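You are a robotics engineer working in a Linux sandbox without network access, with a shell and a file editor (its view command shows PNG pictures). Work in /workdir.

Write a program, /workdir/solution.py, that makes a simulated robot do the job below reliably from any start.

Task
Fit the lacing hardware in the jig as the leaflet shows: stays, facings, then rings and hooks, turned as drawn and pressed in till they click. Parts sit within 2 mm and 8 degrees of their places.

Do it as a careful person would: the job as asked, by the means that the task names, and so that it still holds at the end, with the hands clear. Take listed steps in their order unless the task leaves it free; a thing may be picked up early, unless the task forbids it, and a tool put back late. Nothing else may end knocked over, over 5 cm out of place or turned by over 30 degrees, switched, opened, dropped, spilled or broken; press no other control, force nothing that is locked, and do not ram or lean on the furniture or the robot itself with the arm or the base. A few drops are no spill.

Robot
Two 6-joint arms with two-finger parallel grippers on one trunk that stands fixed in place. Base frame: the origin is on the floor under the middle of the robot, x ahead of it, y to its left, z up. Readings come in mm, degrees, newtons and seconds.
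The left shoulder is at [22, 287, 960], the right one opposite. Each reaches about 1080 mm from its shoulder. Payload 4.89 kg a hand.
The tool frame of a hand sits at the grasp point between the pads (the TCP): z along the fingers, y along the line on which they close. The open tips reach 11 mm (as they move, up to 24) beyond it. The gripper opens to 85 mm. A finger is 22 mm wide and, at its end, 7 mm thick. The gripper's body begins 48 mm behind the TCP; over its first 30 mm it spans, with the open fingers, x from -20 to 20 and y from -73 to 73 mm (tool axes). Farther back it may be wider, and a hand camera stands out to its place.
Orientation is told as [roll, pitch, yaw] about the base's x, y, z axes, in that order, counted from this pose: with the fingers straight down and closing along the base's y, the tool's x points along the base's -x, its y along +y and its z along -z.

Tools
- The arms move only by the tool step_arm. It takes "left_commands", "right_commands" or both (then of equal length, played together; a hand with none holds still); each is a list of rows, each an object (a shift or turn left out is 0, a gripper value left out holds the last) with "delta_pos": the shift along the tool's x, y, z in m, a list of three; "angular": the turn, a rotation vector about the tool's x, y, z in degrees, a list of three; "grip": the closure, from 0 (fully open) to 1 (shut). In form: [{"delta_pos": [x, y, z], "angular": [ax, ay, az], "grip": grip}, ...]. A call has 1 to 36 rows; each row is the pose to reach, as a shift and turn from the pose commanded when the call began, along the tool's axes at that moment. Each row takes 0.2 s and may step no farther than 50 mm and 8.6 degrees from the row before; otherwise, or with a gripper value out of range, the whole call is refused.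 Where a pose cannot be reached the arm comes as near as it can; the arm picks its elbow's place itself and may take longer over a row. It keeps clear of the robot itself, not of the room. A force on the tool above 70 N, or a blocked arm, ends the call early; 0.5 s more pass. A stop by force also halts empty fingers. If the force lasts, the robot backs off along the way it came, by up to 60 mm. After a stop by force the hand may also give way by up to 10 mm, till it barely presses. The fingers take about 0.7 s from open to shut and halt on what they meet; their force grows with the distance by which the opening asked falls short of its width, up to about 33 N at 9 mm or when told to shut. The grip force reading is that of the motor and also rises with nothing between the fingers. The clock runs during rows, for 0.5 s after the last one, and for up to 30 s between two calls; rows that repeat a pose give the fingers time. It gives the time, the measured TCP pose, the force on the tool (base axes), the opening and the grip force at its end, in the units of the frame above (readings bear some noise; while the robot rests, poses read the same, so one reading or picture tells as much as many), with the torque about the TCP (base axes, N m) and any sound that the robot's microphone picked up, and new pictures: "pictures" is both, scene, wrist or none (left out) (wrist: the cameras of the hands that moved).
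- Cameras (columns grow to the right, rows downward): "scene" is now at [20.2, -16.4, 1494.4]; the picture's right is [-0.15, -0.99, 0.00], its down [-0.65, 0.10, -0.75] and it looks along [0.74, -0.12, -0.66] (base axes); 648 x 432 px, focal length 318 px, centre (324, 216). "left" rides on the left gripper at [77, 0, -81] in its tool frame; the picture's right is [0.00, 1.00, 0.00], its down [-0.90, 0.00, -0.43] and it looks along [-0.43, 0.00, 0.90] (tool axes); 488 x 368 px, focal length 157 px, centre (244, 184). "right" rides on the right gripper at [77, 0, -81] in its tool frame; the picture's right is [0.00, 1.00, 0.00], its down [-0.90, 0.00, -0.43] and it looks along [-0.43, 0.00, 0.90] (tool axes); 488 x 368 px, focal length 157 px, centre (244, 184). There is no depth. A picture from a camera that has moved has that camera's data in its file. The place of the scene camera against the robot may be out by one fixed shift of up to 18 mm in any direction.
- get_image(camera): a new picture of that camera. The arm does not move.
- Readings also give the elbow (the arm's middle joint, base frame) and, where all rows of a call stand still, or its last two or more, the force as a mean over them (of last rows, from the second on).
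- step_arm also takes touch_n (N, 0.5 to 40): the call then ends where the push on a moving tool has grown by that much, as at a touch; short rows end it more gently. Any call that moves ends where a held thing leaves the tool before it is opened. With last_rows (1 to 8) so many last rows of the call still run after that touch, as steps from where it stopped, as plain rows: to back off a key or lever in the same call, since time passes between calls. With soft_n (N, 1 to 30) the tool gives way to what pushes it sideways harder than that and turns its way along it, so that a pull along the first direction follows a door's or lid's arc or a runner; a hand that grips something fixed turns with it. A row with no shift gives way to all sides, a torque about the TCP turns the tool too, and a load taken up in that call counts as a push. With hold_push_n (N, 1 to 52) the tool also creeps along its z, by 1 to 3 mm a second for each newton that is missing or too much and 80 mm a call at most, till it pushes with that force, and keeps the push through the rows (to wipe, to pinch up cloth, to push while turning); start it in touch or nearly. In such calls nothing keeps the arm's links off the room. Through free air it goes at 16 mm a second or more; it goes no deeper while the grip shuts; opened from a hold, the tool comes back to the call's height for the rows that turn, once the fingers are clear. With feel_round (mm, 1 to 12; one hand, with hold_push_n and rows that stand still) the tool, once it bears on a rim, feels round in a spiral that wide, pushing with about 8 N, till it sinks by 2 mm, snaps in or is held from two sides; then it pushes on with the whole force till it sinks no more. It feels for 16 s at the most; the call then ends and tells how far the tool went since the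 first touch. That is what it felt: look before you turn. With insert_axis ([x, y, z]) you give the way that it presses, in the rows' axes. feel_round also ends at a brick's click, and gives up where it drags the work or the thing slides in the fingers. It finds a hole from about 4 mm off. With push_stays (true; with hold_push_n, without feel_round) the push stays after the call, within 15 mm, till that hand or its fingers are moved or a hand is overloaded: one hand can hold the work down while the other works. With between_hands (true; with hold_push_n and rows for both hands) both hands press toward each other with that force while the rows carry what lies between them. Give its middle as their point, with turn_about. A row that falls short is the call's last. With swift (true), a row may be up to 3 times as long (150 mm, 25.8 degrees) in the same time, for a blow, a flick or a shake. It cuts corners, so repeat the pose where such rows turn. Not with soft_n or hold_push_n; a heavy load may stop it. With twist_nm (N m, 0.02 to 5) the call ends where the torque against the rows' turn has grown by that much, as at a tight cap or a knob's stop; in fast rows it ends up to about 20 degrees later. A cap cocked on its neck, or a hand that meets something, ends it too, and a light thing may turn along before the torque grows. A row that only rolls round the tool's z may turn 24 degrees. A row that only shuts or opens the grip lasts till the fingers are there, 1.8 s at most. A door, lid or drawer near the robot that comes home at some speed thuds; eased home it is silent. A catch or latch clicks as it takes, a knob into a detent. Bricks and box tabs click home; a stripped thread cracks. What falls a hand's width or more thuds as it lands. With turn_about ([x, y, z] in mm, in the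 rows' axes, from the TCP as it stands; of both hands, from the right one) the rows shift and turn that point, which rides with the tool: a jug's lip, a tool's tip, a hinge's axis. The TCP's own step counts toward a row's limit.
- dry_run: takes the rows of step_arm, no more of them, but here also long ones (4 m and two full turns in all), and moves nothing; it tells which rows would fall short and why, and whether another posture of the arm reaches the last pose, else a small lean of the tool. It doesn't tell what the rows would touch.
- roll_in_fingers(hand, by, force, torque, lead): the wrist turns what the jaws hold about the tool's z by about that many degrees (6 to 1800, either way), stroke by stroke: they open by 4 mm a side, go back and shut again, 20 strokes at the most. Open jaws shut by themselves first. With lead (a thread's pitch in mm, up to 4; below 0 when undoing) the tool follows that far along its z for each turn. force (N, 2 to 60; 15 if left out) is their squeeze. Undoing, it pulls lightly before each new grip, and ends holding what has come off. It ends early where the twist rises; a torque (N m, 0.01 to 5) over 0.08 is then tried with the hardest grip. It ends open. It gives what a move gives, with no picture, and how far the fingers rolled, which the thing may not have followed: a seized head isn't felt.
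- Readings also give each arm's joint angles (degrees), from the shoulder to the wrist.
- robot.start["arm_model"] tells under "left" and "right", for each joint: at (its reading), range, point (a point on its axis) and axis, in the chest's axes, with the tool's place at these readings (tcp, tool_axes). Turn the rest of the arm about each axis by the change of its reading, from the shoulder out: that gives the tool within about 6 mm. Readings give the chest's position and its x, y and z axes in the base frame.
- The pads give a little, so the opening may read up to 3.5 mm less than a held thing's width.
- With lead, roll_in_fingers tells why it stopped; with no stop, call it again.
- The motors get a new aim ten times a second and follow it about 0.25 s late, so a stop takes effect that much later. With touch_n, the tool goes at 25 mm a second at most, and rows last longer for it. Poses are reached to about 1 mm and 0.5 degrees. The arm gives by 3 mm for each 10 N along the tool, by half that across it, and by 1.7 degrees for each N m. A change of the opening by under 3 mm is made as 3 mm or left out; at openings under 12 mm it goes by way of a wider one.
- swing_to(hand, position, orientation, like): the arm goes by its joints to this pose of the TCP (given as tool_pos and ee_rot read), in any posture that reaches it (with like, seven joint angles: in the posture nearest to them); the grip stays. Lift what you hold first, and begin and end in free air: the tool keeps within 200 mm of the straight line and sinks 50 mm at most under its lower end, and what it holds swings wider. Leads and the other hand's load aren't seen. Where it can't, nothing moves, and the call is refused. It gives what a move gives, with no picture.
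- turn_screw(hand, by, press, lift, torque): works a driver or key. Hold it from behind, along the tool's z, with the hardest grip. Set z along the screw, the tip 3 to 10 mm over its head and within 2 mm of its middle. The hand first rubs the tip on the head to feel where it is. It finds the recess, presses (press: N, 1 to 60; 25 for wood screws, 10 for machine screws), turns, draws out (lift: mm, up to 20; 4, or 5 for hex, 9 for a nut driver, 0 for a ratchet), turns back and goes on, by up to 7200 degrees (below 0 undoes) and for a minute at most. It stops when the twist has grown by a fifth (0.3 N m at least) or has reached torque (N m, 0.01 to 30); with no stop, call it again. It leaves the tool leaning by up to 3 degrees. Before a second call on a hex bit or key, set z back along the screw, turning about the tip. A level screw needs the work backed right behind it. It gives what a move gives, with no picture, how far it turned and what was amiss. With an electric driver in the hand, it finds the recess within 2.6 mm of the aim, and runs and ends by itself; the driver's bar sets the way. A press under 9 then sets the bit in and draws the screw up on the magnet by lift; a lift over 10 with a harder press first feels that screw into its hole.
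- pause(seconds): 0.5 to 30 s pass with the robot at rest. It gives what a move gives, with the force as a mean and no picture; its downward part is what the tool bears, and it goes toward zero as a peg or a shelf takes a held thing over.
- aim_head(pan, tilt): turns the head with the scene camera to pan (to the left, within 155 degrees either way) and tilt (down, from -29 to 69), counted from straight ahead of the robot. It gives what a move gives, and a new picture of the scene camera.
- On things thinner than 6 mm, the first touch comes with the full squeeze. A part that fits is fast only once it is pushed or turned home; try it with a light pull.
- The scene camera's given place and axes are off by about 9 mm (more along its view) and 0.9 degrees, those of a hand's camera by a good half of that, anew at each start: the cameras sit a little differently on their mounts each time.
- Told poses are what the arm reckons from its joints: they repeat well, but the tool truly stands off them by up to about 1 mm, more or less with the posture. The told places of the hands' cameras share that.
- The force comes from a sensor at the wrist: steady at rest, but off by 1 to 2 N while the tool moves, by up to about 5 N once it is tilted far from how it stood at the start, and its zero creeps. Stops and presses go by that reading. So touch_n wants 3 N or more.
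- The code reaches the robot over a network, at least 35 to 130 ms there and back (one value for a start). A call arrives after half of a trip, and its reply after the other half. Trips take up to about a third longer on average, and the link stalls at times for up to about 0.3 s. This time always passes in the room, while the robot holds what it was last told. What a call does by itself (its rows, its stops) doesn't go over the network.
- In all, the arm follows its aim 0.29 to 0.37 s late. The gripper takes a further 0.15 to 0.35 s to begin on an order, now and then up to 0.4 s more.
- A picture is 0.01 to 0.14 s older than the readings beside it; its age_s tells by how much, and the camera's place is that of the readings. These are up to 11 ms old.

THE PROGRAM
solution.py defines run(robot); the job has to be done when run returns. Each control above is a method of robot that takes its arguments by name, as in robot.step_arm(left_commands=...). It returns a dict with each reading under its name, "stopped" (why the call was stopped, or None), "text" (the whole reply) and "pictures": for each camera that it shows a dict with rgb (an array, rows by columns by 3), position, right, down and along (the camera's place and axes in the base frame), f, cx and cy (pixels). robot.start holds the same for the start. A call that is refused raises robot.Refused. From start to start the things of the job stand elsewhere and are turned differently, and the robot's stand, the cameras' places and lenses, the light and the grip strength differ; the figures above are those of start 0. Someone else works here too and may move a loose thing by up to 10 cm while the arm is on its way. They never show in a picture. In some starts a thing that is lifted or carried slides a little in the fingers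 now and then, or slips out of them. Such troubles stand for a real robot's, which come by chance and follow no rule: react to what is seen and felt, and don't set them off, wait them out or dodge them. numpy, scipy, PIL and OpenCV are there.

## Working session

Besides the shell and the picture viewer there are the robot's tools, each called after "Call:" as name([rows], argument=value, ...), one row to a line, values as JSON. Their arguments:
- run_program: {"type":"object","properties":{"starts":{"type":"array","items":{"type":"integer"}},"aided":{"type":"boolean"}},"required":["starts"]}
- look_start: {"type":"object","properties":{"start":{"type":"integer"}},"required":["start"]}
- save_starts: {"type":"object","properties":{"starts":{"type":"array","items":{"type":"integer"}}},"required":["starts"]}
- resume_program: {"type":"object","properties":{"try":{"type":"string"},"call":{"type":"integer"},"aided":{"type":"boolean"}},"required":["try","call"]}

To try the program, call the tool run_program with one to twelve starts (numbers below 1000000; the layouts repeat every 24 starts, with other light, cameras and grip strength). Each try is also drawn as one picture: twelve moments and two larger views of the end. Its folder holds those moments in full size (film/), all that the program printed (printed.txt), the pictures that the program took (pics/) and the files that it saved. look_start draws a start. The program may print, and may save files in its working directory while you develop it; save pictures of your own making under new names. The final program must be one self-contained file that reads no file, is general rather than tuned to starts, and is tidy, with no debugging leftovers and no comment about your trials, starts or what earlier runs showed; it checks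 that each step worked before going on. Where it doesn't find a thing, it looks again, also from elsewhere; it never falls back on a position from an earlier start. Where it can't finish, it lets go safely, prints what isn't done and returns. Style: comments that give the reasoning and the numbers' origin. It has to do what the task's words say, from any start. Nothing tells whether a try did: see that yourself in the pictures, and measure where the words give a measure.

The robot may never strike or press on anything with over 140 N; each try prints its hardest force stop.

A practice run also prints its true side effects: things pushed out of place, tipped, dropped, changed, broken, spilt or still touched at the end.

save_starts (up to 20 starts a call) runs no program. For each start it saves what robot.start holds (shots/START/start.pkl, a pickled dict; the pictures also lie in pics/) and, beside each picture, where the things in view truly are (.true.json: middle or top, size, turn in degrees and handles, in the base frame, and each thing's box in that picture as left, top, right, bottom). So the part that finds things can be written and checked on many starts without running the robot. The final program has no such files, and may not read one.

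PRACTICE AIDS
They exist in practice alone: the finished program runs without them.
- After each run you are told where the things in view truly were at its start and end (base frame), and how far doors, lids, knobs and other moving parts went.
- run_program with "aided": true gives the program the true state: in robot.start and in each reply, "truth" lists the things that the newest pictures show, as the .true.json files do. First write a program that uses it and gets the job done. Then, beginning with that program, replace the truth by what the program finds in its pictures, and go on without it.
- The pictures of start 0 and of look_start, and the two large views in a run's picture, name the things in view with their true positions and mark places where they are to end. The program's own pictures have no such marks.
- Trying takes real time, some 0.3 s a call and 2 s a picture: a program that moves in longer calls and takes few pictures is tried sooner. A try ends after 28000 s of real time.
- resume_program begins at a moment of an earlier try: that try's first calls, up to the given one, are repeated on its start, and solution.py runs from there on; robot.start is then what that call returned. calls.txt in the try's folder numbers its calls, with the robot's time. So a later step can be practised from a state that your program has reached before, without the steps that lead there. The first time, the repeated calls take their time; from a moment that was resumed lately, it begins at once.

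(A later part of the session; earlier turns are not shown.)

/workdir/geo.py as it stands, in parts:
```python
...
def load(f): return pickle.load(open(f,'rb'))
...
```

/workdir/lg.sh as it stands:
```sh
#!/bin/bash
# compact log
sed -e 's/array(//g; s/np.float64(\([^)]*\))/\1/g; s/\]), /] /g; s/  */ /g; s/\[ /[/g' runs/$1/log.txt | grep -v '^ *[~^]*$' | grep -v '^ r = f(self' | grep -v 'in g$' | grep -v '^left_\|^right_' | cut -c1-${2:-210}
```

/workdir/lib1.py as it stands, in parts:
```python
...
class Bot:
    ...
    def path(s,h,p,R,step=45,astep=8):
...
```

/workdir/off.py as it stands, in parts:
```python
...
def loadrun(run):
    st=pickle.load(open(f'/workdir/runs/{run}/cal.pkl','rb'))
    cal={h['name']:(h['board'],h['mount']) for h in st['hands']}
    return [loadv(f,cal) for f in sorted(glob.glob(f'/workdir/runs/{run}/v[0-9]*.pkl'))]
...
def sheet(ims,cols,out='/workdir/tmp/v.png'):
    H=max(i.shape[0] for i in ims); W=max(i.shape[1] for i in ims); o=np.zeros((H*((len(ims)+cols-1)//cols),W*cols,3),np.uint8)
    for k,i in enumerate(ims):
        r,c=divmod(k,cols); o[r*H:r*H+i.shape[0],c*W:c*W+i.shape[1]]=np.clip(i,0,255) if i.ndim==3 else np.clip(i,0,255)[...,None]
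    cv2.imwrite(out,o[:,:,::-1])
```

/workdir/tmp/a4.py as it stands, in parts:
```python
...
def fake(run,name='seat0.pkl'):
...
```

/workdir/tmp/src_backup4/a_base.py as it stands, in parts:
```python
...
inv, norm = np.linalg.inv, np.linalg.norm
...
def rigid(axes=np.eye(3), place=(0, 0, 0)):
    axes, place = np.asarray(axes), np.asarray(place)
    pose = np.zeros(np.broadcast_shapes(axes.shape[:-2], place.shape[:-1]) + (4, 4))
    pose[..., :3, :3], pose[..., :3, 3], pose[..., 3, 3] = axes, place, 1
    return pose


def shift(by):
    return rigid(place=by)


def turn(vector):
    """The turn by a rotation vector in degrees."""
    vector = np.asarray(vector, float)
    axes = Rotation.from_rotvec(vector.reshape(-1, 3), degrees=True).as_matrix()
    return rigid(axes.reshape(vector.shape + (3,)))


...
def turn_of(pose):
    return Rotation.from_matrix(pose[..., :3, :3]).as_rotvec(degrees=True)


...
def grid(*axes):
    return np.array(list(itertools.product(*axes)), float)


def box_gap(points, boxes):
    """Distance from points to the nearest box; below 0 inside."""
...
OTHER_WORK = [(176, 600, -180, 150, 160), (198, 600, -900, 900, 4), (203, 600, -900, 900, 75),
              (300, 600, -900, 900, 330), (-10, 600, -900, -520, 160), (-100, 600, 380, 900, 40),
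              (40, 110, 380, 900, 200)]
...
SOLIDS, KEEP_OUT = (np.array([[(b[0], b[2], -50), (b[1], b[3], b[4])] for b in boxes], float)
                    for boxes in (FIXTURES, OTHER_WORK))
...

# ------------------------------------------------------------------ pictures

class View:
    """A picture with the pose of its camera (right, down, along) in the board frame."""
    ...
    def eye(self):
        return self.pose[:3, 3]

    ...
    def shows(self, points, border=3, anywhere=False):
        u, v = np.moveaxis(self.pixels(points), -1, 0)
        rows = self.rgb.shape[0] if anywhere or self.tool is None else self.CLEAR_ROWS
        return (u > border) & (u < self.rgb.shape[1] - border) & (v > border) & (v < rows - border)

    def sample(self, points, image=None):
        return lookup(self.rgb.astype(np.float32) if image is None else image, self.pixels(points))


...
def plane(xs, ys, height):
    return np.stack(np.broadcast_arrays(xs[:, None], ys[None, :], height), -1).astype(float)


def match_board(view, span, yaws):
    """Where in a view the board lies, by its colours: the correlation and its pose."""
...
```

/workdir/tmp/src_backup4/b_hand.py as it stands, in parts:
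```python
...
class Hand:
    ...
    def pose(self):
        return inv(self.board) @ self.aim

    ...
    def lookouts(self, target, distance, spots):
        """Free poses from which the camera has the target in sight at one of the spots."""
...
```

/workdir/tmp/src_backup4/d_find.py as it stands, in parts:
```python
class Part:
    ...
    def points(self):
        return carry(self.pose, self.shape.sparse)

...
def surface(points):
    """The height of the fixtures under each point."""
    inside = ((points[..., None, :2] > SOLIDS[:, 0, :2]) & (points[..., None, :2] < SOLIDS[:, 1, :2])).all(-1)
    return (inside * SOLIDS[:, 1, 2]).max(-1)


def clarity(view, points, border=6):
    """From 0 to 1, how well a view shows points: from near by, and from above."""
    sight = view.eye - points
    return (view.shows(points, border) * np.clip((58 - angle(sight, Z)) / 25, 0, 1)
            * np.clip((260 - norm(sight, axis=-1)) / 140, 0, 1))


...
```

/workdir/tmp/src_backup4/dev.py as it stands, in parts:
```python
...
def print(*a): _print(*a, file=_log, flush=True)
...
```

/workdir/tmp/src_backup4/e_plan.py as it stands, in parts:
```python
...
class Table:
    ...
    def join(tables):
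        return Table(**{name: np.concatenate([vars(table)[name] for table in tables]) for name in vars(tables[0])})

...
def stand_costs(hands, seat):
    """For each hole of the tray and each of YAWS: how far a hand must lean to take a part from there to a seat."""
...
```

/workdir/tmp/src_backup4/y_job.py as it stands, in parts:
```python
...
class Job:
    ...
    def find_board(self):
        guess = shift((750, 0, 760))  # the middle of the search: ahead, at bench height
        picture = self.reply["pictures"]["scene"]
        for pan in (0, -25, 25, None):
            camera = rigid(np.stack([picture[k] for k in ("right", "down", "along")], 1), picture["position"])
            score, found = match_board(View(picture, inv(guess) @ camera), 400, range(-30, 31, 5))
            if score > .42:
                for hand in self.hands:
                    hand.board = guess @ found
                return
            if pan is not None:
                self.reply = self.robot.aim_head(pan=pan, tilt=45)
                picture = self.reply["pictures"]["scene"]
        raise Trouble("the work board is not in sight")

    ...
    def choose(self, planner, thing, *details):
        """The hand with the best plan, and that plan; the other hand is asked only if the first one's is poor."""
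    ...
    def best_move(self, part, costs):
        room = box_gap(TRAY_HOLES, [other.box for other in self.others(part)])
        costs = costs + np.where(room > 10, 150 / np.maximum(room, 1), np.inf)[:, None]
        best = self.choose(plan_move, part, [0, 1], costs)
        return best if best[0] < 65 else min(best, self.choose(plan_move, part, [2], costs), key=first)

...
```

```bash
cd /workdir; for s in 4 6 9; do echo "=== $s"; python3 st.py 019_start$s | tr '\n' '|' ; echo; done; cat off.py tmp/a4.py
```

```text
=== 4
|131 SURVEY 16|176 near stay carry_strip l 0/27.4|225 near stay|232 far stay carry_strip l 0/27.4| !something slipped out of the left hand|260 far stay|284 round [] 16 sil [208.4 -268.8 10. ] yaw -90 t12 carry_strip r 0/27.4|321 far stay|328 near facing carry_strip r 5/27.4|368 near facing|384 far facing carry_strip l 0/27.4|434 far facing|447 v71 rin@-65,-273,18 t0H fit r 0 l0/28.9 OK|487 v73 rin@87,-306,7 t7 r k1 0>5 l2A c28 w17.4/17.8|522 v75 rin@16,-230,18 t0H fit r 0 l0/28.9 OK|567 v77 rin@-113,-39,5 t61 r k2 0>0 l61 c129 w22.5/14.8|601 v79 rin@22,-238,24 t62 r k0 4>60 l2A c29 w28.7/28.9|636 v81 rin@24,-240,18 t0H fit r 0 l0/28.9 OK|677 v83 rin@122,-66,6 t61 r k0 15>-75 l1A c32 w28.7/28.9|714 v85 rin@-70,-231,18 t0H fit r 0 l0/28.9 OK|763 v87 rin@-124,-197,5 t61 r k0 15>-75 l1A c64 w28.7/28.1|798 v89 rin@-75,-196,18 t0H fit r 0 l0/28.9 feel| !MISS right [24.6 37.5 70.4] [24.8 36.6 75.2] [-0.1 -0.3 -0.4] [721.9 109.8 90.1 -67.4] [22 NOCLICK|852 v92 rin@21,36,40 t53 r k1 8>45 l0A c29 w17.4/17.8|895 v94 rin@12,-235,18 t0H fit r 0 l0/28.9 OK|934 v96 rin@115,-140,5 t61|942 v98 bla@127,-162,6 t113 WRONG(sil 128,-162,5 y-21.0 t108) r k0 23>10 l80 c107 w16.8/17.0|978 v100 rin@115,-140,5 t60 push r 20|1002 v102 rin@120,-258,8 t176 r k1 4>-80 l102 c134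 w17.4| !the fingers shut on 2.2 mm, not 17.4|1033 round [] 16 rin [120.1 -257.7 7.9] yaw 131 t176|1050 v111 rin@123,-144,5 t60 push r 20|1083 v114 rin@113,-257,8 t90 r k2 0>-50 l62 c169 w16.4/8.1|1120 v117 none@-27,-201,30|1131 v119 rin@-20,-165,18 t0H fit r 0 l0/28.9 OK|1167 v122 rin@127,-153,9 t103 r k2 30>5 l86 c115 w13.5/14.4|1200 v125 rin@-20,-196,24 t64 r k0 5>65 l1A c31 w28.7| !the fingers met something on their way in|1227 round [] 16 rin [-19.8 -196.1 24.5] yaw -19 t64|1235 v133 rin@-20,-196,24 t61 r k0 1>60 l1A c55 w28.7| !the fingers met something on their way in|1261 round [] 16 rin [-19.7 -195.9 24.1] yaw -10 t61|1269 v141 rin@-20,-196,24 t61 r k0 30>75 l16A c61 w28.7/8.1|1313 v144 none@-74,-208,21|1324 v146 rin@-61,-217,27 t88 l k0 13>80 l0A c38 w28.7/26.6|1369 v149 rin@-68,-213,23 t37 l k2 0>30 l14A c69 w17/17.0|1410 v151 rin@-26,-207,18 t0H fit r 0 l0/28.9 OK|1522 SURVEY 16|1541 v181 rin@-121,-153,8 t179 WRONG(bra -122,-154,7 y-43.0 t180) r k1 60>55 l64 c106 w17.4/17.8|1576 v183 rin@-24,-202,30 t53 r k1 53>0 l0A c29 w17.4/17.8|1613 v185 rin@-66,-203,18 t0H fit r 0 l0/28.9 OK|1650 v187 bla@36,-317,8 t91|1658 v189 sil@14,-323,7 t50 r k2 45>-5 l2A c69 w11.6/11.8|1689 v191 bla@37,-317,8 t91 r k2 0>0 l91 c116 w20.6/21.5|1723 v193 bla@-129,6,6 t101 r k0 9>80 l13A c62 w16.8/17.0|1757 v195 bla@-71,-165,20 t0H fit r 0 l0/16.6 OK|1796 v197 bla@-27,-201,28 t91 r k1 60>-10 l21A c68 w14/14.1|1833 v199 bla@-30,-200,24 t22 PRESSED 5 False|1853 v201 bla@-28,-201,20 t0H fit r 0 l0/16.6 OK|1891 v203 sil@19,-165,19 t0H fit r 0 l0/16.6 OK|1932 v205 sil@-72,-201,19 t0H fit r 0 l0/17.0 OK|1970 v207 sil@15,-236,25 t111 r k0 8>-75 l29A c68 w16.8/16.6|2014 v209 sil@-70,-202,23 t19 PRESSED 5 False|2035 v211 sil@-71,-201,19 t0H fit r 0 l0/16.6 OK|2069 v213 sil@-94,-135,14 t111 r k0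 9>-80 l38A c93 w16.8/17.8|2102 v215 sil@-69,-166,24 t34 PRESSED 5 False|2122 v217 sil@-69,-166,23 t28 r k0 7>-25 l2A c28 w16.8/17.0|2157 v221 sil@28,-208,25 t110 r k0 8>80 l22A c57 w16.8/16.6|2200 v225 sil@-72,-166,19 t0H fit r 0 l0/16.6 OK|2258 v227 sil@-124,-273,5 t108 r k0 30>10 l68 c102 w16.8/16.6|2303 v229 sil@14,-199,25 t108 r k0 8>-80 l20A c59 w16.8/16.6|2351 v232 sil@-60,-168,25 t115 r k0 8>80 l27A c64 w16.8/16.6|2387 v234 sil@-69,-168,24 t35 r k0 2>35 l0A c26 w16.8/17.0|2421 v236 sil@18,-201,19 t0H fit r 0 l0/16.6 OK|2459 v238 sil@-43,-310,8 t120 WRONG(sil -44,-311,6 y-95.0 t116) r k0 15>-80 l25A c72 w16.8/16.6|2496 v240 sil@-72,-166,19 t0H fit r 0 l0/17.0 OK| !END fitted 16 laid 4 sim 2544 real 3254 cpu 195 mem 278|
=== 6
|131 SURVEY 16|166 near stay carry_strip l 0/27.2|207 near stay|214 far stay carry_strip l 0/27.2|254 far stay|261 near facing carry_strip l 0/27.2|301 near facing|308 far facing carry_strip l 0/27.2|347 far facing|357 v62 rin@-66,-165,18 t0H fit l 0 l0/28.8 OK|410 v64 rin@-20,-273,18 t0H fit r 0 l0/28.8 OK|452 v66 rin@106,-295,7 t15 r k1 12>-5 l1A c34 w17.4/17.6|490 v68 rin@-32,-234,18 t0H fit l 0 l0/28.8 feel OK|539 v70 rin@-108,-258,7 t15 l k2 0>-10 l8A c67 w16.9/17.6|585 v72 rin@24,-238,18 t0H fit r 0 l0/28.8 OK|624 v74 rin@-15,-323,4 t31 r k1 7>30 l1A c29 w17.4| !the fingers shut on 2.8 mm, not 17.4|657 round [] 16 rin [-14.9 -322.8 4.2] yaw 168 t31|664 v82 rin@-111,13,4 t50 r k2 45>-80 l25A c105 w27.3/28.3|701 v84 rin@-72,-194,20 t21 PRESSED 5 False|719 v86 rin@-72,-194,18 t0H fit l 0 l0| !the fingers shut on 17.9 mm, not 28.7| !MISS left [-71.1 -192. 49.9] [-71.7 -194.4 42.9] [-0.1 -0.3 0.3] [736.4 110.2 90. -147.5] | !something slipped out of the left hand|764 round [] 16 rin [-71.7 -194.4 18.2] yaw 2 t0 HOLE|770 v94 rin@-124,-114,5 t61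 l k0 2>60 l1A c32 w28.7/28.8|810 v96 rin@-21,-240,18 t0H fit l 0 l0/28.3 OK|860 v98 rin@51,-319,9 t106 r k2 15>-80 l11A c66 w28.1/28.3|899 v100 rin@-74,-279,18 t0H fit r 0 l0/28.8 OK|936 v102 rin@-72,-195,18 t0H fit r 0 l0/28.8 OK|978 v105 rin@-7,-320,10 t96 r k2 0>55 l73 c115 w13.7/14.8|1013 v108 rin@24,-241,24 t61 r k0 8>55 l1A c30 w28.7/28.3|1046 v110 rin@25,-273,18 t0H fit r 0 l0/28.8 OK|1081 v112 bla@117,-128,9 t91 r k2 15>0 l91 c110 w20.3/20.7|1109 v114 bla@17,-240,28 t92 r k1 8>-80 l4A c48 w14/14.0|1150 v116 bla@108,-165,8 t104 r k2 15>-40 l85 c119 w20.3/20.4|1182 v118 bla@17,-239,26 t101 r k0 15>-80 l6A c48 w16.8/17.1|1219 v120 bla@-72,-274,20 t0H fit r 0 l0/16.8 OK|1272 v122 bla@-72,-202,20 t0H fit r 0 l0/16.8 OK|1319 v126 sil@-27,-201,19 t0H fit r 0 l0/16.8 OK|1353 v128 sil@15,-136,14 t99 r k0 23>10 l66 c116 w16.8/17.1|1386 v130 sil@14,-240,26 t109 r k0 15>80 l14A c60 w16.8/16.8|1421 v132 sil@-72,-165,19 t0H fit r 0 l0/16.8 OK|1471 v134 sil@104,14,9 t94 l k1 8>-80 l22A c67 w12/12.0|1510 v137 sil@-60,-231,28 t93 l k1 8>-80 l5A c45 w12/12.0|1549 v139 sil@-72,-237,19 t0H fit l 0 l0/16.8 OK|1592 v141 sil@74,-382,4 t109 WRONG(sil 74,-382,7 y-68.0 t108) r k0 5>-80 l29A c69 w16.8/17.1|1632 v143 sil@125,-52,6 t109 l k0 30>10 l69 c99 w16.8/17.1|1665 v146 sil@-32,-202,25 t110 l k0 8>-80 l22A c63 w16.8| !the fingers met something on their way in|1695 round [] 16 sil [-31.5 -201.8 25.1] yaw 36 t110|1702 v154 sil@-32,-202,26 t111 l k0 8>-80 l23A c90 w16.8| !the fingers met something on their way in|1734 round [] 16 sil [-31.7 -201.9 25.5] yaw 34 t111|1740 v162 sil@-106,-193,10 t174 l k1 60>-30 l94 c144 w12/12.0|1781 v164 sil@18,-239,28 t111 r k1 15>-80 l16A c62 w12/12.0|1819 v166 sil@-72,-274,21 t16 WRONG(sil -71,-274,20 y74.0 t0) PRESSED 5 False|1840 v168 sil@-72,-274,19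 t0H fit r 0 l0/16.8 OK|1886 v171 sil@-58,-200,25 t111 r k0 38>-10 l63 c97 w16.8| !the right arm finds no clear way|1908 round [] 16 sil [-57.6 -200.2 25.2] yaw -164 t111|1914 v179 sil@-57,-201,25 t112 r k0 9>-10 l94 c103 w16.8/17.6|1952 v181 sil@17,-236,26 t112 r k0 8>-80 l24A c61 w16.8/16.8|1996 v184 sil@-59,-236,25 t111 r k0 8>-80 l24A c60 w16.8/16.8|2029 v186 sil@-71,-236,22 t18 PRESSED 5 False|2050 v188 sil@-72,-236,19 t0H fit r 0 l0/17.1 OK|2087 v190 sil@-32,-202,26 t109 r k0 9>5 l96 c96 w16.8/17.1|2113 v192 sil@-28,-238,26 t109 r k0 8>80 l22A c59 w16.8/16.8|2150 v194 sil@-71,-165,19 t0H fit r 0 l0/16.8 OK| !END fitted 16 laid 4 sim 2195 real 2969 cpu 146 mem 281|
=== 9
|173 v38 sil@-113,-63,9 t92|195 v41 sil@114,-165,6 t110|195 SURVEY 16|212 near stay carry_strip l 0/27.3|261 near stay|278 far stay carry_strip r 30/28.5|329 far stay|336 near facing carry_strip r 5/27.3|377 near facing|395 far facing carry_strip l 7/27.3|446 far facing|470 round [] 16 sil [113.7 -164.8 6.2] yaw 129 t110 carry_strip r 15/27.9|515 far facing|526 v77 rin@-66,-273,18 t0H fit r 0 l0/28.8 OK|566 v79 rin@-21,-237,18 t0H fit r 0 l0/28.8 OK|605 v81 rin@105,-83,7 t15 r k1 26>-15 l1A c31 w17.4/17.7|637 v83 rin@15,-231,18 t0H fit r 0 l0/28.8 OK|683 v85 rin@-90,-314,4 t36 r k2 15>50 l25A c98 w26.6/14.9|724 v88 none@-36,-203,22|743 round [0. 0. 0.1 -0.7 0. -0. ] 16 rin [-34. -186.8 24.4] yaw -125 |754 v96 rin@-34,-186,24 t65 r k0 4>65 l0A c29 w28.7/28.8|791 v98 rin@-24,-195,18 t0H fit r 0 l0/28.8 OK|834 v100 rin@118,78,5 t60 r k0 23>-80 l3A c34 w28.7/28.8|868 v102 rin@-70,-195,18 t0H fit r 0 l0/28.8 OK|906 v104 rin@39,-140,13 t60 r k2 0>60 l12A c72 w28.2/28.8|939 v106 rin@12,-201,18 t0H fit r 0 l0/28.8 OK|976 v108 rin@-119,-85,8 t105 r k0 14>20 l78 c111 w28.7/27.3|1017 v110 rin@20,-201,24 t62 r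 k0 3>60 l2A c28 w28.7/28.8|1050 v112 rin@-22,-197,18 t0H fit r 0 l0/28.8 OK|1099 v114 rin@45,-323,8 t177 r k2 0>-80 l97 c154 w22.2/12.1|1142 v117 none@-72,-201,32|1151 v119 rin@-49,-213,28 t159 r k1 38>60 l62 c101 w17.4/17.7|1188 v121 rin@-25,-203,30 t52 r k1 53>0 l0A c28 w17.4/17.7|1228 v123 rin@20,-207,18 t0H fit r 0 l0/28.8 OK|1270 v125 bla@125,-219,7 t101 r k0 53>-10 l38A c85 w16.8/16.7|1307 v127 bla@16,-205,24 t38 r k0 8>30 l0A c27 w16.8/17.1|1337 v129 bla@18,-201,20 t0H fit r 0 l0/17.1 OK|1382 v131 bla@-123,-178,6 t113 WRONG(bla -123,-178,7 y13.0 t102) r k0 8>-80 l26A c66 w16.8/17.1|1417 v133 bla@-72,-202,20 t0H fit r 0 l0/16.7 OK|1456 v135 sil@-34,-321,6 t50 r k2 15>10 l25A c88 w11.8/12.1|1499 v138 sil@18,-200,19 t0H fit r 0 l0/16.7 OK|1535 v140 sil@-115,-242,6 t49 r k1 38>-10 l2A c43 w12/12.1|1570 v142 sil@-27,-201,19 t0H fit r 0 l0/17.1 OK|1608 v144 sil@7,-322,7 t50 r k2 30>-80 l1A c70 w11.5/12.1|1641 v147 sil@-73,-237,19 t0H fit r 0 l0/16.7 OK|1695 v151 sil@-113,-64,9 t92 r k2 15>-80 l27A c85 w11.4/12.1|1730 v153 sil@-69,-238,23 t28 PRESSED 5 False|1759 v156 sil@-72,-237,19 t0H fit r 0 l0/16.7 OK|1800 v158 sil@114,-164,6 t110 r k2 30>5 l87 c124 w19.5/20.5|1829 v160 sil@-28,-202,25 t108 r k0 8>80 l20A c60 w16.8/16.7|1870 v162 sil@-72,-273,19 t0H fit r 0 l0/17.1 OK|1918 v164 sil@111,-302,6 t110 r k0 30>10 l70 c96 w16.8/17.1|1952 v166 sil@-31,-237,25 t108 r k0 9>80 l21A c60 w16.8/17.1|1996 v169 sil@-71,-273,19 t0H fit r 0 l0/16.7 OK| !END fitted 16 laid 4 sim 2040 real 2861 cpu 180 mem 278|
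import pickle,glob,sys,time
for _f in sorted(glob.glob('/workdir/src/[a-x]_*.py')): exec(compile(open(_f).read(),_f,'exec'))
np.set_printoptions(precision=2, suppress=True, linewidth=200)
def loadv(f,cal=None):
    d=pickle.load(open(f,'rb')); d['rgb']=cv2.imdecode(d['png'],1)
    r=d['read']; h=d['hand']; roll,pitch,yaw=r[h+'_ee_rot']
    base=shift(r[h+'_tool_pos'])@turn(Z*yaw)@turn(Y*pitch)@turn(X*roll)@DOWN
    B,M=(d['board'],d['mount']) if cal is None else cal[h]
    v=View(d,inv(B)@base@M,inv(B)@base); v.d=d; v.base=base; v.hand=h; v.tag=d['tag']; v.n=int(f[-7:-4]); v.B=B; v.M=M
    return v
def loadrun(run):
    st=pickle.load(open(f'/workdir/runs/{run}/cal.pkl','rb'))
    cal={h['name']:(h['board'],h['mount']) for h in st['hands']}
    return [loadv(f,cal) for f in sorted(glob.glob(f'/workdir/runs/{run}/v[0-9]*.pkl'))]
def crop(v,at,r=22,n=240):
    w=unit(at-v.eye); a=unit(np.cross(w,Z)+1e-6*X); b=np.cross(w,a); s=np.linspace(-r,r,n)
    P=at+s[None,:,None]*a+s[:,None,None]*b
    uv=v.pixels(P).astype(np.float32)
    im=cv2.remap(v.rgb,uv,None,cv2.INTER_CUBIC)
    def to(pts):
        d=pts-v.eye; q=d*(((at-v.eye)@w)/(d@w))[...,None]+v.eye-at
        return np.stack([q@a,q@b],-1)*(n-1)/(2*r)+(n-1)/2
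    return im,to
def sheet(ims,cols,out='/workdir/tmp/v.png'):
    H=max(i.shape[0] for i in ims); W=max(i.shape[1] for i in ims); o=np.zeros((H*((len(ims)+cols-1)//cols),W*cols,3),np.uint8)
    for k,i in enumerate(ims):
        r,c=divmod(k,cols); o[r*H:r*H+i.shape[0],c*W:c*W+i.shape[1]]=np.clip(i,0,255) if i.ndim==3 else np.clip(i,0,255)[...,None]
    cv2.imwrite(out,o[:,:,::-1])
from off import *
exec(open('src/y_job.py').read())
def fake(run,name='seat0.pkl'):
    st=pickle.load(open(f'runs/{run}/{name}','rb'))
    job=Job.__new__(Job); job.__dict__.update(st['job'])
    job.hands=[]
    for d in st['hands']:
        h=Hand.__new__(Hand); h.__dict__.update(d); h.job=job; job.hands.append(h)
    job.left,job.right=job.hands
    S={s.name:s for s in (RING,BLACK,SILVER)}
    job.loose=[Part(S[n],p) for n,p in st['loose']]; job.busy=st['busy'] and getattr(job,st['busy'])
    job.seats = [Part(shape, shift(jig_holes(side, FACING_TOP)[k]) @ turn(Z * 90 * side)) for k, shape in enumerate(ROW) for side in (1, -1)]
    job.fitted=[]
    return job
if __name__=='__main__':
    job=fake('016_start0'); V=[loadv(f'runs/016_start0/v{n:03d}.pkl') for n in (62,63)]
    pt=np.array([-107.3,-201.6,5.7]); oth=[p for p in job.loose if norm(p.middle-pt)>8]
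    part,_=recognise(V,pt,oth,10,8); job.loose=oth+[part]
    c,h,w=job.best_move(part,stand_costs(job.hands,job.seats[-1].pose)); print(c,w.tool,w.opening)
    B=finger_boxes(w.opening)
    for back in (0,1,2,3,4,6):
        T=w.tool@shift(-Z*back)
        print(back,T[:3,3],[round(box_gap(carry(T,grid(*[np.linspace(a,b,15) for a,b in zip(*b)])),SOLIDS).min(),2) for b in B], round(box_gap(carry(inv(T),part.points),B).min(),2))
```

```bash
cd /workdir; python3 st.py 019_start2 | tr '\n' '|' | cut -c1-5000; echo; ./lg.sh 019_start6 200 | sed -n '/^\[719/,/^\[770/p'; ./lg.sh 019_start8 200 | sed -n '/near facing/,+12p' | head -30; ls runs/019_start2 | grep -v '^v[0-9]'; ls runs/019_start2/film
```

```text
|131 SURVEY 16|168 near stay carry_strip l 0/27.2|209 near stay|217 far stay carry_strip l 0/27.2|256 far stay|264 near facing carry_strip l 0/27.2|303 near facing|311 far facing carry_strip l 0/27.2|349 far facing|359 v62 rin@-21,-273,18 t0H fit l 0 l0/28.8 OK|396 v64 rin@-21,-237,18 t0H fit l 0 l0/28.8 OK|431 v66 rin@-66,-236,18 t0H fit l 0 l0/28.8 OK|478 v68 rin@-66,-272,18 t0H fit l 0 l0/28.8 OK|514 v70 rin@-21,-165,18 t0H fit l 0 l0/28.8 OK|554 v72 rin@-60,-316,5 t60 WRONG(bra -62,-316,4 y54.0 t60) l k2 0>55 l15A c71 w28/28.5|590 v74 rin@-34,-236,20 t20 PRESSED 5 False|610 v76 rin@-33,-236,18 t0H fit l 0 l0/28.8 OK|658 v78 rin@15,-323,5 t61 r k0 4>60 l1A c30 w28.7/28.8|689 v80 rin@-32,-241,18 t0H fit r 0 l0/28.8 feel OK|725 v82 rin@-120,-179,9 t177 r k1 60>60 l60 c108 w17.4/17.6|765 v84 rin@-26,-238,30 t51 r k1 1>-50 l1A c29 w17.4/17.6|804 v87 rin@-21,-287,21 t44 r k1 1>45 l1A c31 w17.4/12.5|836 v89 rin@-24,-279,23 t32 r k1 8>-40 l0A c29 w17.4/17.3|867 v91 rin@-23,-277,18 t0H fit r 0 l0/28.8 OK|904 v93 bla@113,-256,9 t91 r k1 8>-80 l4A c41 w14/14.1|936 v95 bla@-71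,-201,20 t0H fit r 0 l0/17.3 OK|981 v97 bla@-105,-316,7 t104 r k0 53>-10 l42A c90 w16.8/17.3|1012 v99 bla@-24,-232,24 t37 r k0 38>0 l0A c28 w16.8/17.3|1044 v101 bla@-27,-273,20 t0H fit r 0 l0/16.6 OK|1082 v103 sil@18,-201,19 t0H fit r 0 l0/16.6 OK|1120 v105 sil@85,-137,14 t111 r k0 23>10 l78 c100 w16.8/16.6|1151 v107 sil@14,-238,26 t110 r k0 8>80 l22A c61 w16.8/17.3|1184 v109 sil@-70,-166,24 t27 PRESSED 5 False|1214 v112 sil@-72,-166,19 t0H fit r 0 l0/17.3 OK|1272 v114 sil@-112,-241,8 t108 r k2 0>65 l98 c121 w18.5/19.2|1308 v116 sil@-27,-206,28 t89 r k1 8>-80 l1A c41 w12/12.2|1351 v118 sil@-72,-237,19 t0H fit r 0 l0/16.6 OK|1402 v120 sil@189,-254,6 t108 push r 40|1426 v122 sil@111,-15,10 t174 r k2 30>-50 l95 c145 w16.3/12.2|1467 v124 sil@18,-237,28 t114 r k1 23>-80 l11A c56 w12/12.2|1504 v126 sil@-72,-237,19 t0H fit r 0 l0/17.3 OK|1543 v128 sil@111,-61,10 t178 r k2 45>-40 l96 c130 w18| !something slipped out of the right hand|1575 round [] 16 sil [110.7 -61.1 10.2] yaw -28 t178|1608 v138 sil@194,-242,6 t111 push l 40|1654 v141 none@111,-61,10|1673 round [] 15 sil [194.2 -241.7 5.6] yaw -45 t111|1692 v150 none@194,-242,6|1710 round [0. -0. 0.1 -0.7 -0. -0. ] 14|1802 SURVEY 16| !no close picture: the left camera cannot get near| !no close picture: the right camera cannot get near|1802 v184 none@156,-45,7|1825 round [] 15 sil [193.7 -255.2 7.3] yaw 11 t104|1837 v192 sil@195,-255,6 t110 push r 40|1862 v194 sil@195,-256,6 t109 push r 40|1889 v196 sil@194,-256,6 t108 push r 40|1927 v198 sil@195,-256,6 t109 push r 40|1954 v200 sil@195,-257,6 t110 push l 40|2005 v202 sil@195,-257,6 t108 push l 40|2059 v204 sil@194,-257,7 t111 r k0 23>-5 l94 c174 w16.8/16.6|2096 v207 sil@17,-238,26 t111 r k2 15>70 l26A c107 w16.6/16.6|2134 v209 sil@-71,-235,23 t30 PRESSED 5 False|2158 v211 sil@-70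,-234,23 t27 r k0 0>30 l3A c42 w16.8/16.6|2201 v213 sil@-27,-236,19 t0H fit r 0 l0/16.6 OK|2278 SURVEY 16| !no close picture: the left camera cannot get near| !no close picture: the right camera cannot get near|2278 v233 none@156,-45,6|2298 round [] 15|2392 SURVEY 16| !no close picture: the left camera cannot get near| !no close picture: the right camera cannot get near|2392 v267 none@156,-45,7|2415 round [] 15|2471 SURVEY 16| !no close picture: the left camera cannot get near| !no close picture: the right camera cannot get near|2471 v293 none@156,-44,5|2491 round [] 15| !<run_path>.Trouble: no silver hook could be found and fitted| !END fitted 15 laid 4 sim 2491 real 3149 cpu 207 mem 276|

[719 v86 c223] inspect [-72.2 -193.8 20.1] -> rin [-71.7 -194.4 18.2] yaw 2 t0 HOLE (2, 37.6) [('bra', [-71.5, -194.6, 18.6] 2.0, 0)]
[719 v86 c223] DO fit left pick 0 width 28.7 kind 0 cost 28.1 opening 36.7 lean 0
trying again: the fingers shut on 17.9 mm, not 28.7
[741 v86 c228] let go [-71.1 -192.2 49.8] F [-2.5, 9.2, 11.3] w 17.9 
MISS left [-71.1 -192. 49.9] [-71.7 -194.4 42.9] [-0.1 -0.3 0.3] [736.4 110.2 90. -147.5] [30.2, 58.1, 0.0, 51.7, 110.1, 90.3, -147.3]
trying again: something slipped out of the left hand
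[764 v92 c238] ROUND [0. 0. 0. 0. 0. 0.] 16 rin [-71.7 -194.4 18.2] yaw 2 t0 HOLE
[770 v94 c240] inspect [-124.2 -114.1 5. ] -> rin [-123.9 -113.8 4.8] yaw 175 t61 (2, 31.31) [('bra', [-124.2, -114.6, 4.9] 174.0, 60)]
[280 v52 c78] strip near facing [0. 0. 0.] [-41.4 241.8 -10. -41.2 241.8 -10. ] [(-90.0, 0)]
[280 v52 c78] DO carry_strip left pick 0 width 27.6 opening 37.5 cost 4.3
[294 v52 c83] took 27.4 at [0.1 0. -0.2]
[295 v53 c84] held [-0.6 -0. 0.1 0.1 0.4 -0.6]
trying again: something slipped out of the left hand
[302 v53 c87] let go [-32.2 43.9 55.2] F [-0.6, 0.2, 0.6] w 0.0 the held thing left the 
trying again: no camera can get above a place
trying again: no camera can get above a place
trying again: no camera can get above a place
trying again: no camera can get above a place
trying again: no camera can get above a place
trying again: no camera can get above a place
trying again: no camera can get above a place
<run_path>.Trouble: the near facing does not go into its pocket
END fitted 0 laid 2 sim 323 real 454 cpu 89 mem 281
cal.pkl
calls.txt
film
film.png
log.txt
pics
printed.txt
seat0.pkl
seat1.pkl
seat10.pkl
seat11.pkl
seat12.pkl
seat13.pkl
seat14.pkl
seat15.pkl
seat2.pkl
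seat3.pkl
seat4.pkl
seat5.pkl
seat6.pkl
seat7.pkl
seat8.pkl
seat9.pkl
solution.py
00_0s.png
01_59s.png
02_124s.png
03_241s.png
04_379s.png
05_587s.png
06_910s.png
07_1126s.png
08_1387s.png
09_1722s.png
10_2120s.png
11_2491s.png
```

View /workdir/start0/pics/000_scene.png

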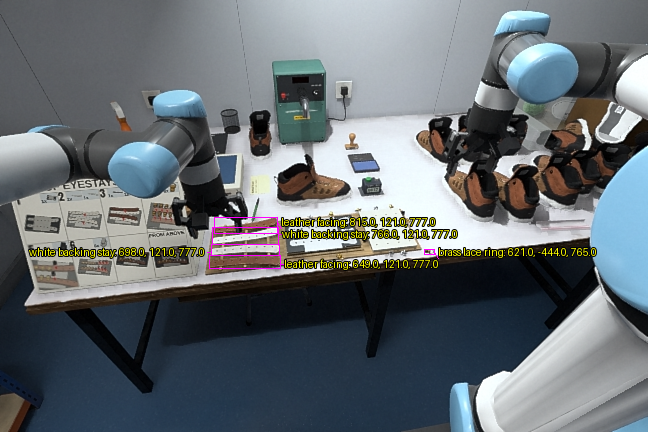

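```bash
cd /workdir; ls shots | head -30; cat > tmp/k1.py <<'E'
import json,glob,numpy as np,pickle
for s in sorted(glob.glob('shots/*'),key=lambda x:int(x.split('/')[1]))[:12]:
    T={}
    for f in glob.glob(s+'/pics/*.true.json'):
        d=json.load(open(f))
        for o in (d if isinstance(d,list) else d.get('things',d.get('objects'))): T.setdefault(o['name'],[]).append(o)
    if s.endswith('/0'):
        for n,o in T.items(): print(n,len(o),{k:v for k,v in o[0].items() if k!='name'})
E
python3 tmp/k1.py | cut -c1-220; cat runs/019_start2/printed.txt | head -30 | cut -c1-300
```

```text
0
1
10
11
2
24
25
3
4
48
5
6
7
8
9
white backing stay 6 {'centre': [698.0, 121.0, 777.0], 'size': [206.0, 47.0, 2.0], 'yaw': -90.0, 'tilt': 0, 'foot_top_z': [776.0, 778.0], 'box': [211, 244, 279, 255]}
leather facing 6 {'centre': [649.0, 121.0, 777.0], 'size': [206.0, 47.0, 3.0], 'yaw': -90.0, 'tilt': 0, 'foot_top_z': [776.0, 779.0], 'box': [209, 255, 280, 268]}
brass lace ring 18 {'centre': [634.0, -164.0, 768.0], 'size': [19.0, 30.0, 17.0], 'yaw': -49.0, 'tilt': 7, 'foot_top_z': [757.0, 778.0]}
silver speed hook 15 {'centre': [626.0, -364.0, 767.0], 'size': [12.0, 17.0, 19.0], 'yaw': 152.0, 'tilt': 113, 'foot_top_z': [758.0, 776.0]}
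black locking hook 3 {'centre': [688.0, -255.0, 775.0], 'size': [14.0, 17.0, 21.0], 'yaw': 26.0, 'tilt': 102, 'foot_top_z': [766.0, 784.0]}
END fitted 15 laid 4 sim 2491 real 3149 cpu 207 mem 276
```

```bash
cd /workdir; cat > tmp/k2.py <<'E'
from off import *
V=loadrun('019_start2')
pt=np.array([156,-45,6.])
c=[(clarity(v,pt),v) for v in V if 200<v.n<300 and v.shows(pt)]
c.sort(key=lambda x:-x[0])
print([(v.n,round(float(k),2),v.eye.round()) for k,v in c[:8]])
sheet([v.rgb for k,v in c[:4]],2)
E
PYTHONPATH=$PYTHONPATH:. python3 tmp/k2.py
```

```text
[(281, 0.76, array([127.,  -2., 150.])), (221, 0.76, array([127.,  -1., 150.])), (282, 0.48, array([ 127., -134.,  174.])), (222, 0.47, array([ 127., -135.,  175.])), (255, 0.43, array([156., -69., 204.])), (283, 0.25, array([  57., -135.,  174.])), (223, 0.25, array([  57., -136.,  173.])), (248, 0.21, array([156.,  72., 205.]))]
```

View /workdir/tmp/v.png

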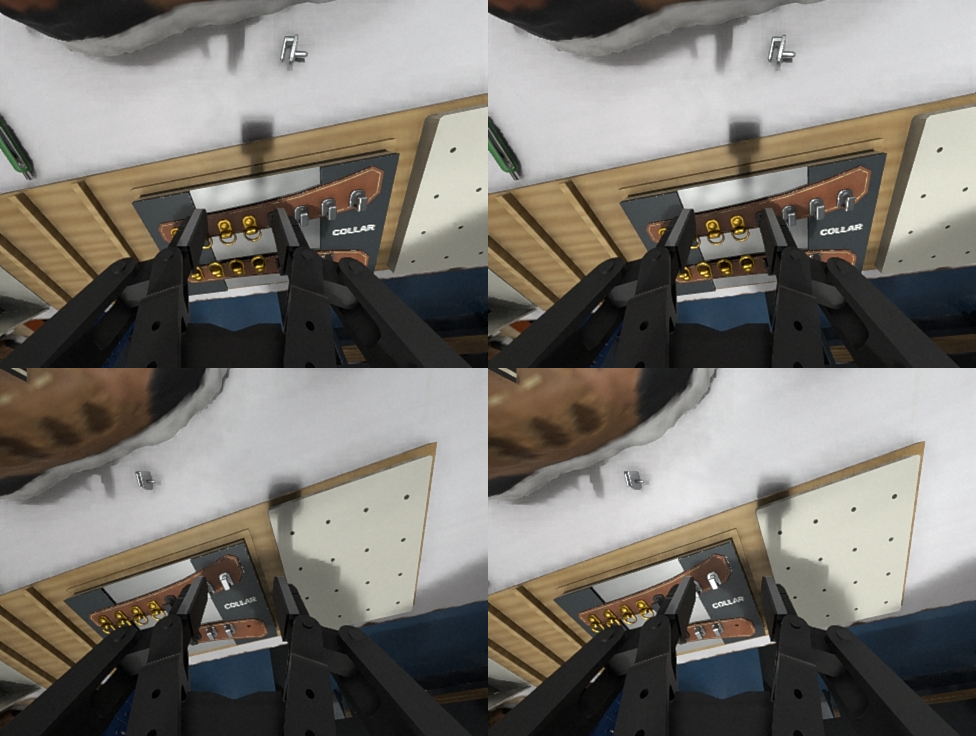

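```bash
cd /workdir; cat > tmp/k3.py <<'E'
from off import *
import os
ims=[]
for s in (0,1,2,3,4,6,8,9):
    st=pickle.load(open(f'runs/019_start{s}/cal.pkl','rb')); B=st['hands'][1]['board']
    S=pickle.load(open(f'shots/{s}/start.pkl','rb')); p=S['pictures']['scene']
    cam=rigid(np.stack([p[k] for k in ('right','down','along')],1),p['position'])
    v=View(p,inv(B)@cam)
    sc,f=match_board(v,40,np.arange(-3,4,1)); v.pose=inv(f)@v.pose
    xs=np.arange(520,-140,-1.6); ys=np.arange(420,-560,-1.6)
    im=np.ascontiguousarray(v.sample(plane(xs,ys,0)).astype(np.uint8))
    for x0,x1,y0,y1,h in OTHER_WORK[:2]:
        cv2.rectangle(im,(int((420-y1)/1.6),int((520-x1)/1.6)),(int((420-y0)/1.6),int((520-x0)/1.6)),(255,0,0),1)
    cv2.putText(im,f'{s} {turn_of(B)[2]:.0f}',(5,20),0,.6,(255,255,0),2)
    ims.append(im[:330])
sheet(ims,2)
E
PYTHONPATH=$PYTHONPATH:. python3 tmp/k3.py
```

```text
(no output)
```

View /workdir/tmp/v.png

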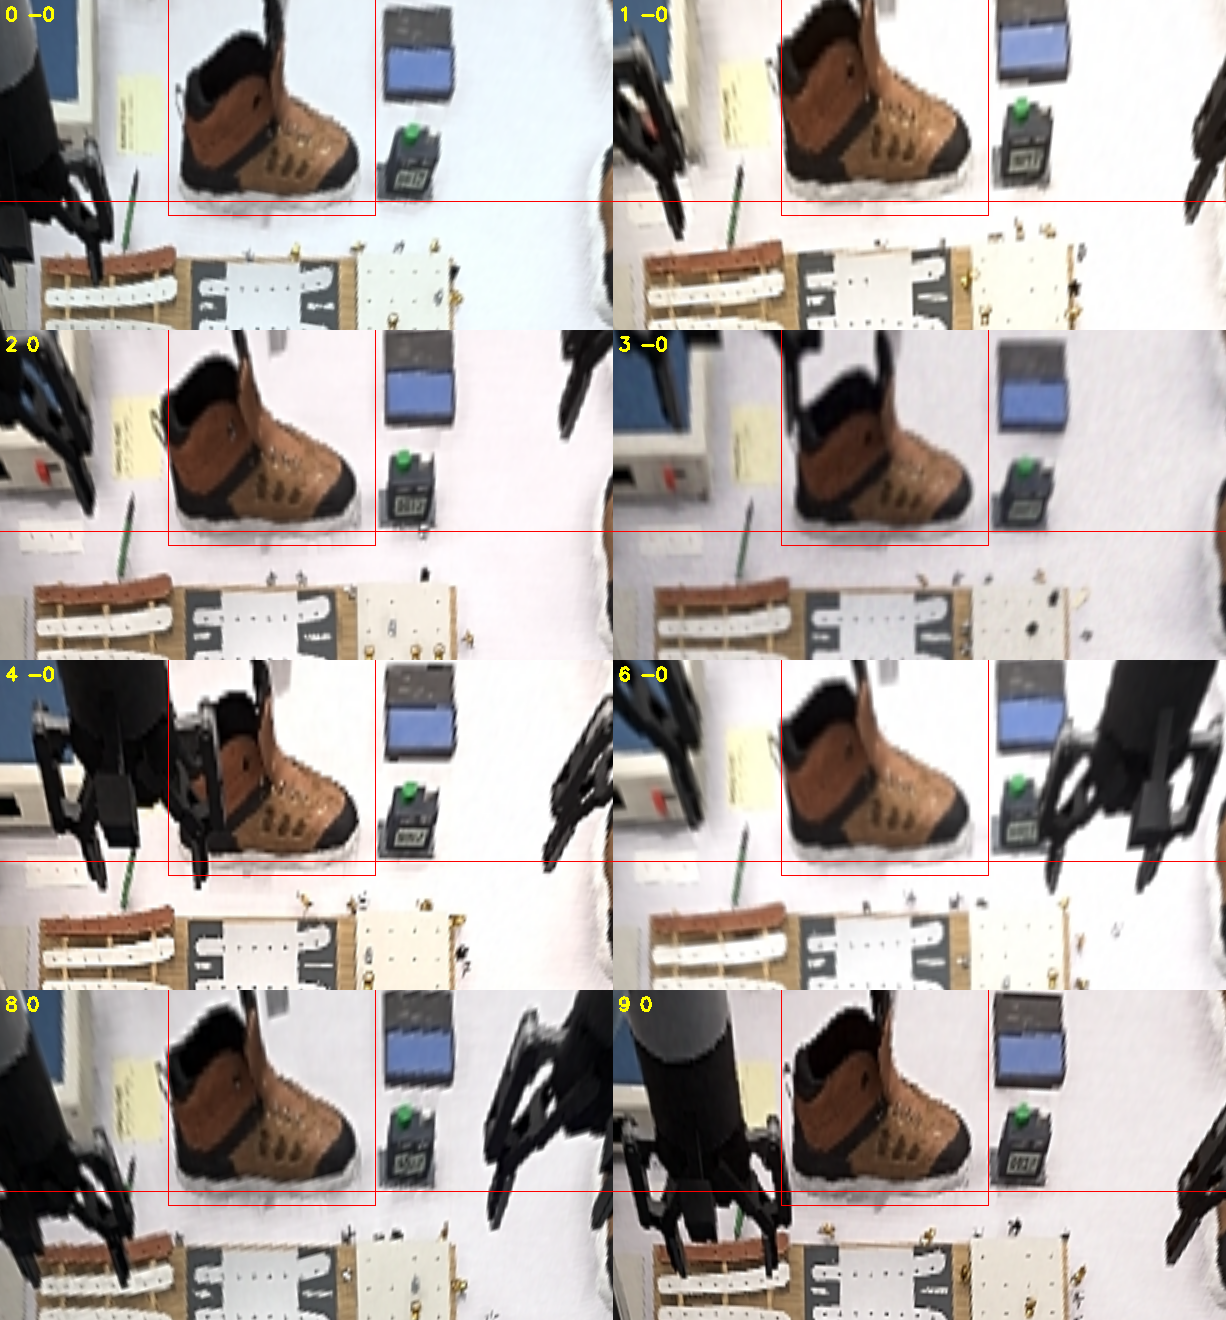

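```bash
cd /workdir; cat > tmp/k4.py <<'E'
from off import *
xs,ys,zs=np.arange(170,330,3.),np.arange(-300,170,3.),np.arange(12,200,3.)
P=np.stack(np.meshgrid(xs,ys,zs,indexing='ij'),-1)
free=np.zeros(P.shape[:3]); seen=free.copy()
def add(v,anywhere=False):
    global free,seen
    rgb=v.rgb.astype(np.float32); g=rgb.mean(2); sat=(rgb.max(2)-rgb.min(2))/(g+5)
    white=((g>130)&(sat<.16)).astype(np.float32)
    white=cv2.erode(white,None)
    s=v.shows(P,3,anywhere)&(((P-v.eye)@v.pose[:3,2])>20)
    free+=s*(v.sample(P,white)>.5); seen+=s
n=0
for s in (0,2,3,4,6,9):
    for v in loadrun(f'019_start{s}'):
        if v.shows(np.array([[230,-100,40],[230,60,60],[220,-240,30.]])).any(): add(v); n+=1
print(n)
occ=(seen>3)&(free<=np.maximum(.06*seen,1))
for y0 in range(-300,170,20):
    k=(ys>=y0)&(ys<y0+20); o=occ[:,k].any(1)
    print(y0,' '.join(f'{int(xs[o[:,j]].min()) if o[:,j].any() else "---"}' for j in range(0,len(zs),4)))
print('z  ',' '.join(f'{z:3.0f}' for z in zs[::4]))
E
PYTHONPATH=$PYTHONPATH:. python3 tmp/k4.py
```

```text
229
-300 323 --- --- --- --- --- --- --- --- --- --- --- --- 209 215 ---
-280 203 206 206 209 --- --- --- --- --- --- --- --- 173 191 197 ---
-260 194 197 200 206 218 --- --- --- --- --- --- --- 176 170 182 ---
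-240 194 197 200 206 209 --- --- --- 176 182 170 170 182 173 --- ---
-220 194 197 200 203 209 --- --- --- --- --- 170 170 170 170 --- ---
-200 203 206 203 209 224 --- --- --- --- --- --- --- --- --- --- ---
-180 --- --- --- --- --- --- --- --- --- --- --- --- --- --- --- ---
-160 --- 212 224 --- --- --- --- --- --- --- --- --- --- --- --- ---
-140 --- 194 197 206 --- 305 320 308 320 --- --- --- --- --- --- ---
-120 206 191 194 197 197 182 245 272 269 --- --- --- --- --- --- ---
-100 203 188 191 194 182 182 245 203 218 320 --- --- --- 311 308 ---
-80 197 188 191 191 179 173 --- 206 215 296 --- 272 257 272 260 ---
-60 188 185 188 191 176 173 311 293 299 287 --- --- 263 284 206 263
-40 188 185 185 173 173 170 170 209 218 206 176 --- 170 188 170 212
-20 191 182 182 173 170 170 173 170 173 173 173 170 170 170 170 209
0 200 179 182 170 170 170 170 170 170 170 170 170 170 170 170 206
20 191 176 170 170 170 170 170 170 170 170 170 170 170 170 182 203
40 191 176 170 170 170 170 170 170 170 170 170 170 170 170 170 218
60 188 173 170 170 170 170 170 170 170 170 170 170 170 170 170 173
80 191 179 176 179 176 182 182 170 170 170 170 170 170 170 170 188
100 200 188 188 188 191 194 197 185 182 176 170 170 170 170 170 173
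120 203 200 200 206 209 212 209 185 170 170 170 170 170 170 170 170
140 239 233 230 236 233 227 191 170 173 170 170 170 170 170 170 170
160 242 230 218 254 257 170 188 170 170 170 170 170 170 170 170 173
z    12  24  36  48  60  72  84  96 108 120 132 144 156 168 180 192
```

```bash
cd /workdir; nproc; free -g | head -2; cat > tmp/m1.py <<'E'
import sys; sys.path.insert(0,'tmp')
from a4 import *
import a4, off
from multiprocessing import Pool
runs=[f'019_start{s}' for s in (0,1,2,3,4,6,9)]
pool=[p for r in runs for p in fake(r).loose if surface(p.middle)==0 and p.points[:,2].min()<1.2 and box_gap(p.points,SOLIDS[1:]).min()>2]
def case(a):
    k,x,y=a; rng=np.random.default_rng(k*7919+int(x*13+y+1000))
    job=fake(runs[k%len(runs)]); job.steps=0; job.failures=[]
    job.solids=np.concatenate([SOLIDS,KEEP_OUT,job.solids[-4:]])
    job.fitted=job.seats[:12]
    p=pool[rng.integers(len(pool))]
    part=Part(p.shape,shift((x,y,0))@turn(Z*rng.uniform(0,360))@shift(-p.middle*(1,1,0))@p.pose); job.loose=[part]
    near=min([norm(e-part.middle,axis=1).min() for h in job.hands for e in [h.lookouts(part.middle,65,grid((-.8,-.4,0,.4,.8),(-.6,-.25),[1]))[1]] if len(e)] or [999])
    c,h,w=job.best_move(part,stand_costs(job.hands,job.seats[-1].pose))
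    pu=job.choose(plan_push,part)[2] if w is None else None
    return near,c,pu is not None
if __name__=='__main__':
    print(len(pool))
    XS=(140,155,170,185); YS=(-420,-330,-240,-150,-100,-50,0,50,100,150); K=4
    A=[(k,x,y) for x in XS for y in YS for k in range(K)]
    with Pool(4) as P: R=P.map(case,A)
    for x in XS:
        print(x)
        for y in YS:
            print('  ',y,' '.join(f"{n:4.0f}/{c:4.0f}{'P' if pu else ' '}" for (k,a,b),(n,c,pu) in zip(A,R) if (a,b)==(x,y)))
E
time OMP_NUM_THREADS=1 OPENBLAS_NUM_THREADS=1 PYTHONPATH=$PYTHONPATH:. python3 tmp/m1.py
```

```text
2
               total        used        free      shared  buff/cache   available
Mem:               3           0           3           0           0           3
50
140
   -420   78/  44    94/ 102    94/ 112    94/ 119 
   -330   94/ 101    94/  78    94/  38    94/  64 
   -240   94/  66    94/  63    94/  59    94/  68 
   -150  114/  37   114/  98   114/  82   114/ 127 
   -100  114/ 108   114/ 135   114/ 105   114/ 118 
   -50  114/ 109   114/ infP  114/ 104   114/ 104 
   0  114/  75   114/ 122   114/ 119   114/  71 
   50  114/ 122   114/ 145   114/ 116   114/ 120 
   100  114/ 126   114/ infP  114/ 112   114/ 118 
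   150   94/  90   114/ 124    94/ 112    94/  46 
155
   -420   78/ 107   114/  68    94/ 129    94/  38 
   -330   94/ 106    94/  45    94/  71    94/ 134 
   -240   94/  32   114/ 131    94/ 131    94/  71 
   -150  999/ 110   999/ 128   114/ infP  114/ 125 
   -100  999/ infP  999/  68   999/ 141   114/ 111 
   -50  999/ infP  999/  69   999/ 116   114/ 116 
   0  114/ infP  999/ 128   999/ 117   999/ 146 
   50  114/ infP  999/ infP  999/ infP  999/ 130 
   100  999/  92   999/ 137   114/ 121   999/  93 
   150   94/ 116   999/ 113    94/ 121   114/  92 
170
   -420   94/ 111    94/  38    94/ 118   114/ 115 
   -330   94/  53    94/ 129    94/ 109   114/ 116 
   -240  114/  51   114/ 132   114/ 125   114/  44 
   -150  999/ inf   999/ inf   999/ inf   999/ inf 
   -100  999/ inf   999/ inf   999/ inf   999/ inf 
   -50  999/ inf   999/ inf   999/ inf   999/ inf 
   0  999/ inf   999/ inf   999/ inf   999/ inf 
   50  999/ inf   999/ inf   999/ inf   999/ inf 
   100  999/ inf   999/ inf   999/ inf   999/ inf 
   150  114/ infP  999/ infP  114/ infP  114/ inf 
185
   -420  114/  78   114/ 142   114/ 126   114/ 149 
   -330  114/  63   114/ 139   114/ 158   114/  81 
   -240  114/ 118   114/  79   114/ 121   114/ 132 
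   -150  999/ inf   999/ inf   999/ inf   999/ inf 
   -100  999/ inf   999/ inf   999/ inf   999/ inf 
   -50  999/ inf   999/ inf   999/ inf   999/ inf 
   0  999/ inf   999/ inf   999/ inf   999/ inf 
   50  999/ inf   999/ inf   999/ inf   999/ inf 
   100  999/ inf   999/ inf   999/ inf   999/ inf 
   150  999/ inf   114/ inf   999/ inf   999/ inf 
real	1m4.313s
user	2m3.978s
sys	0m1.740s
```

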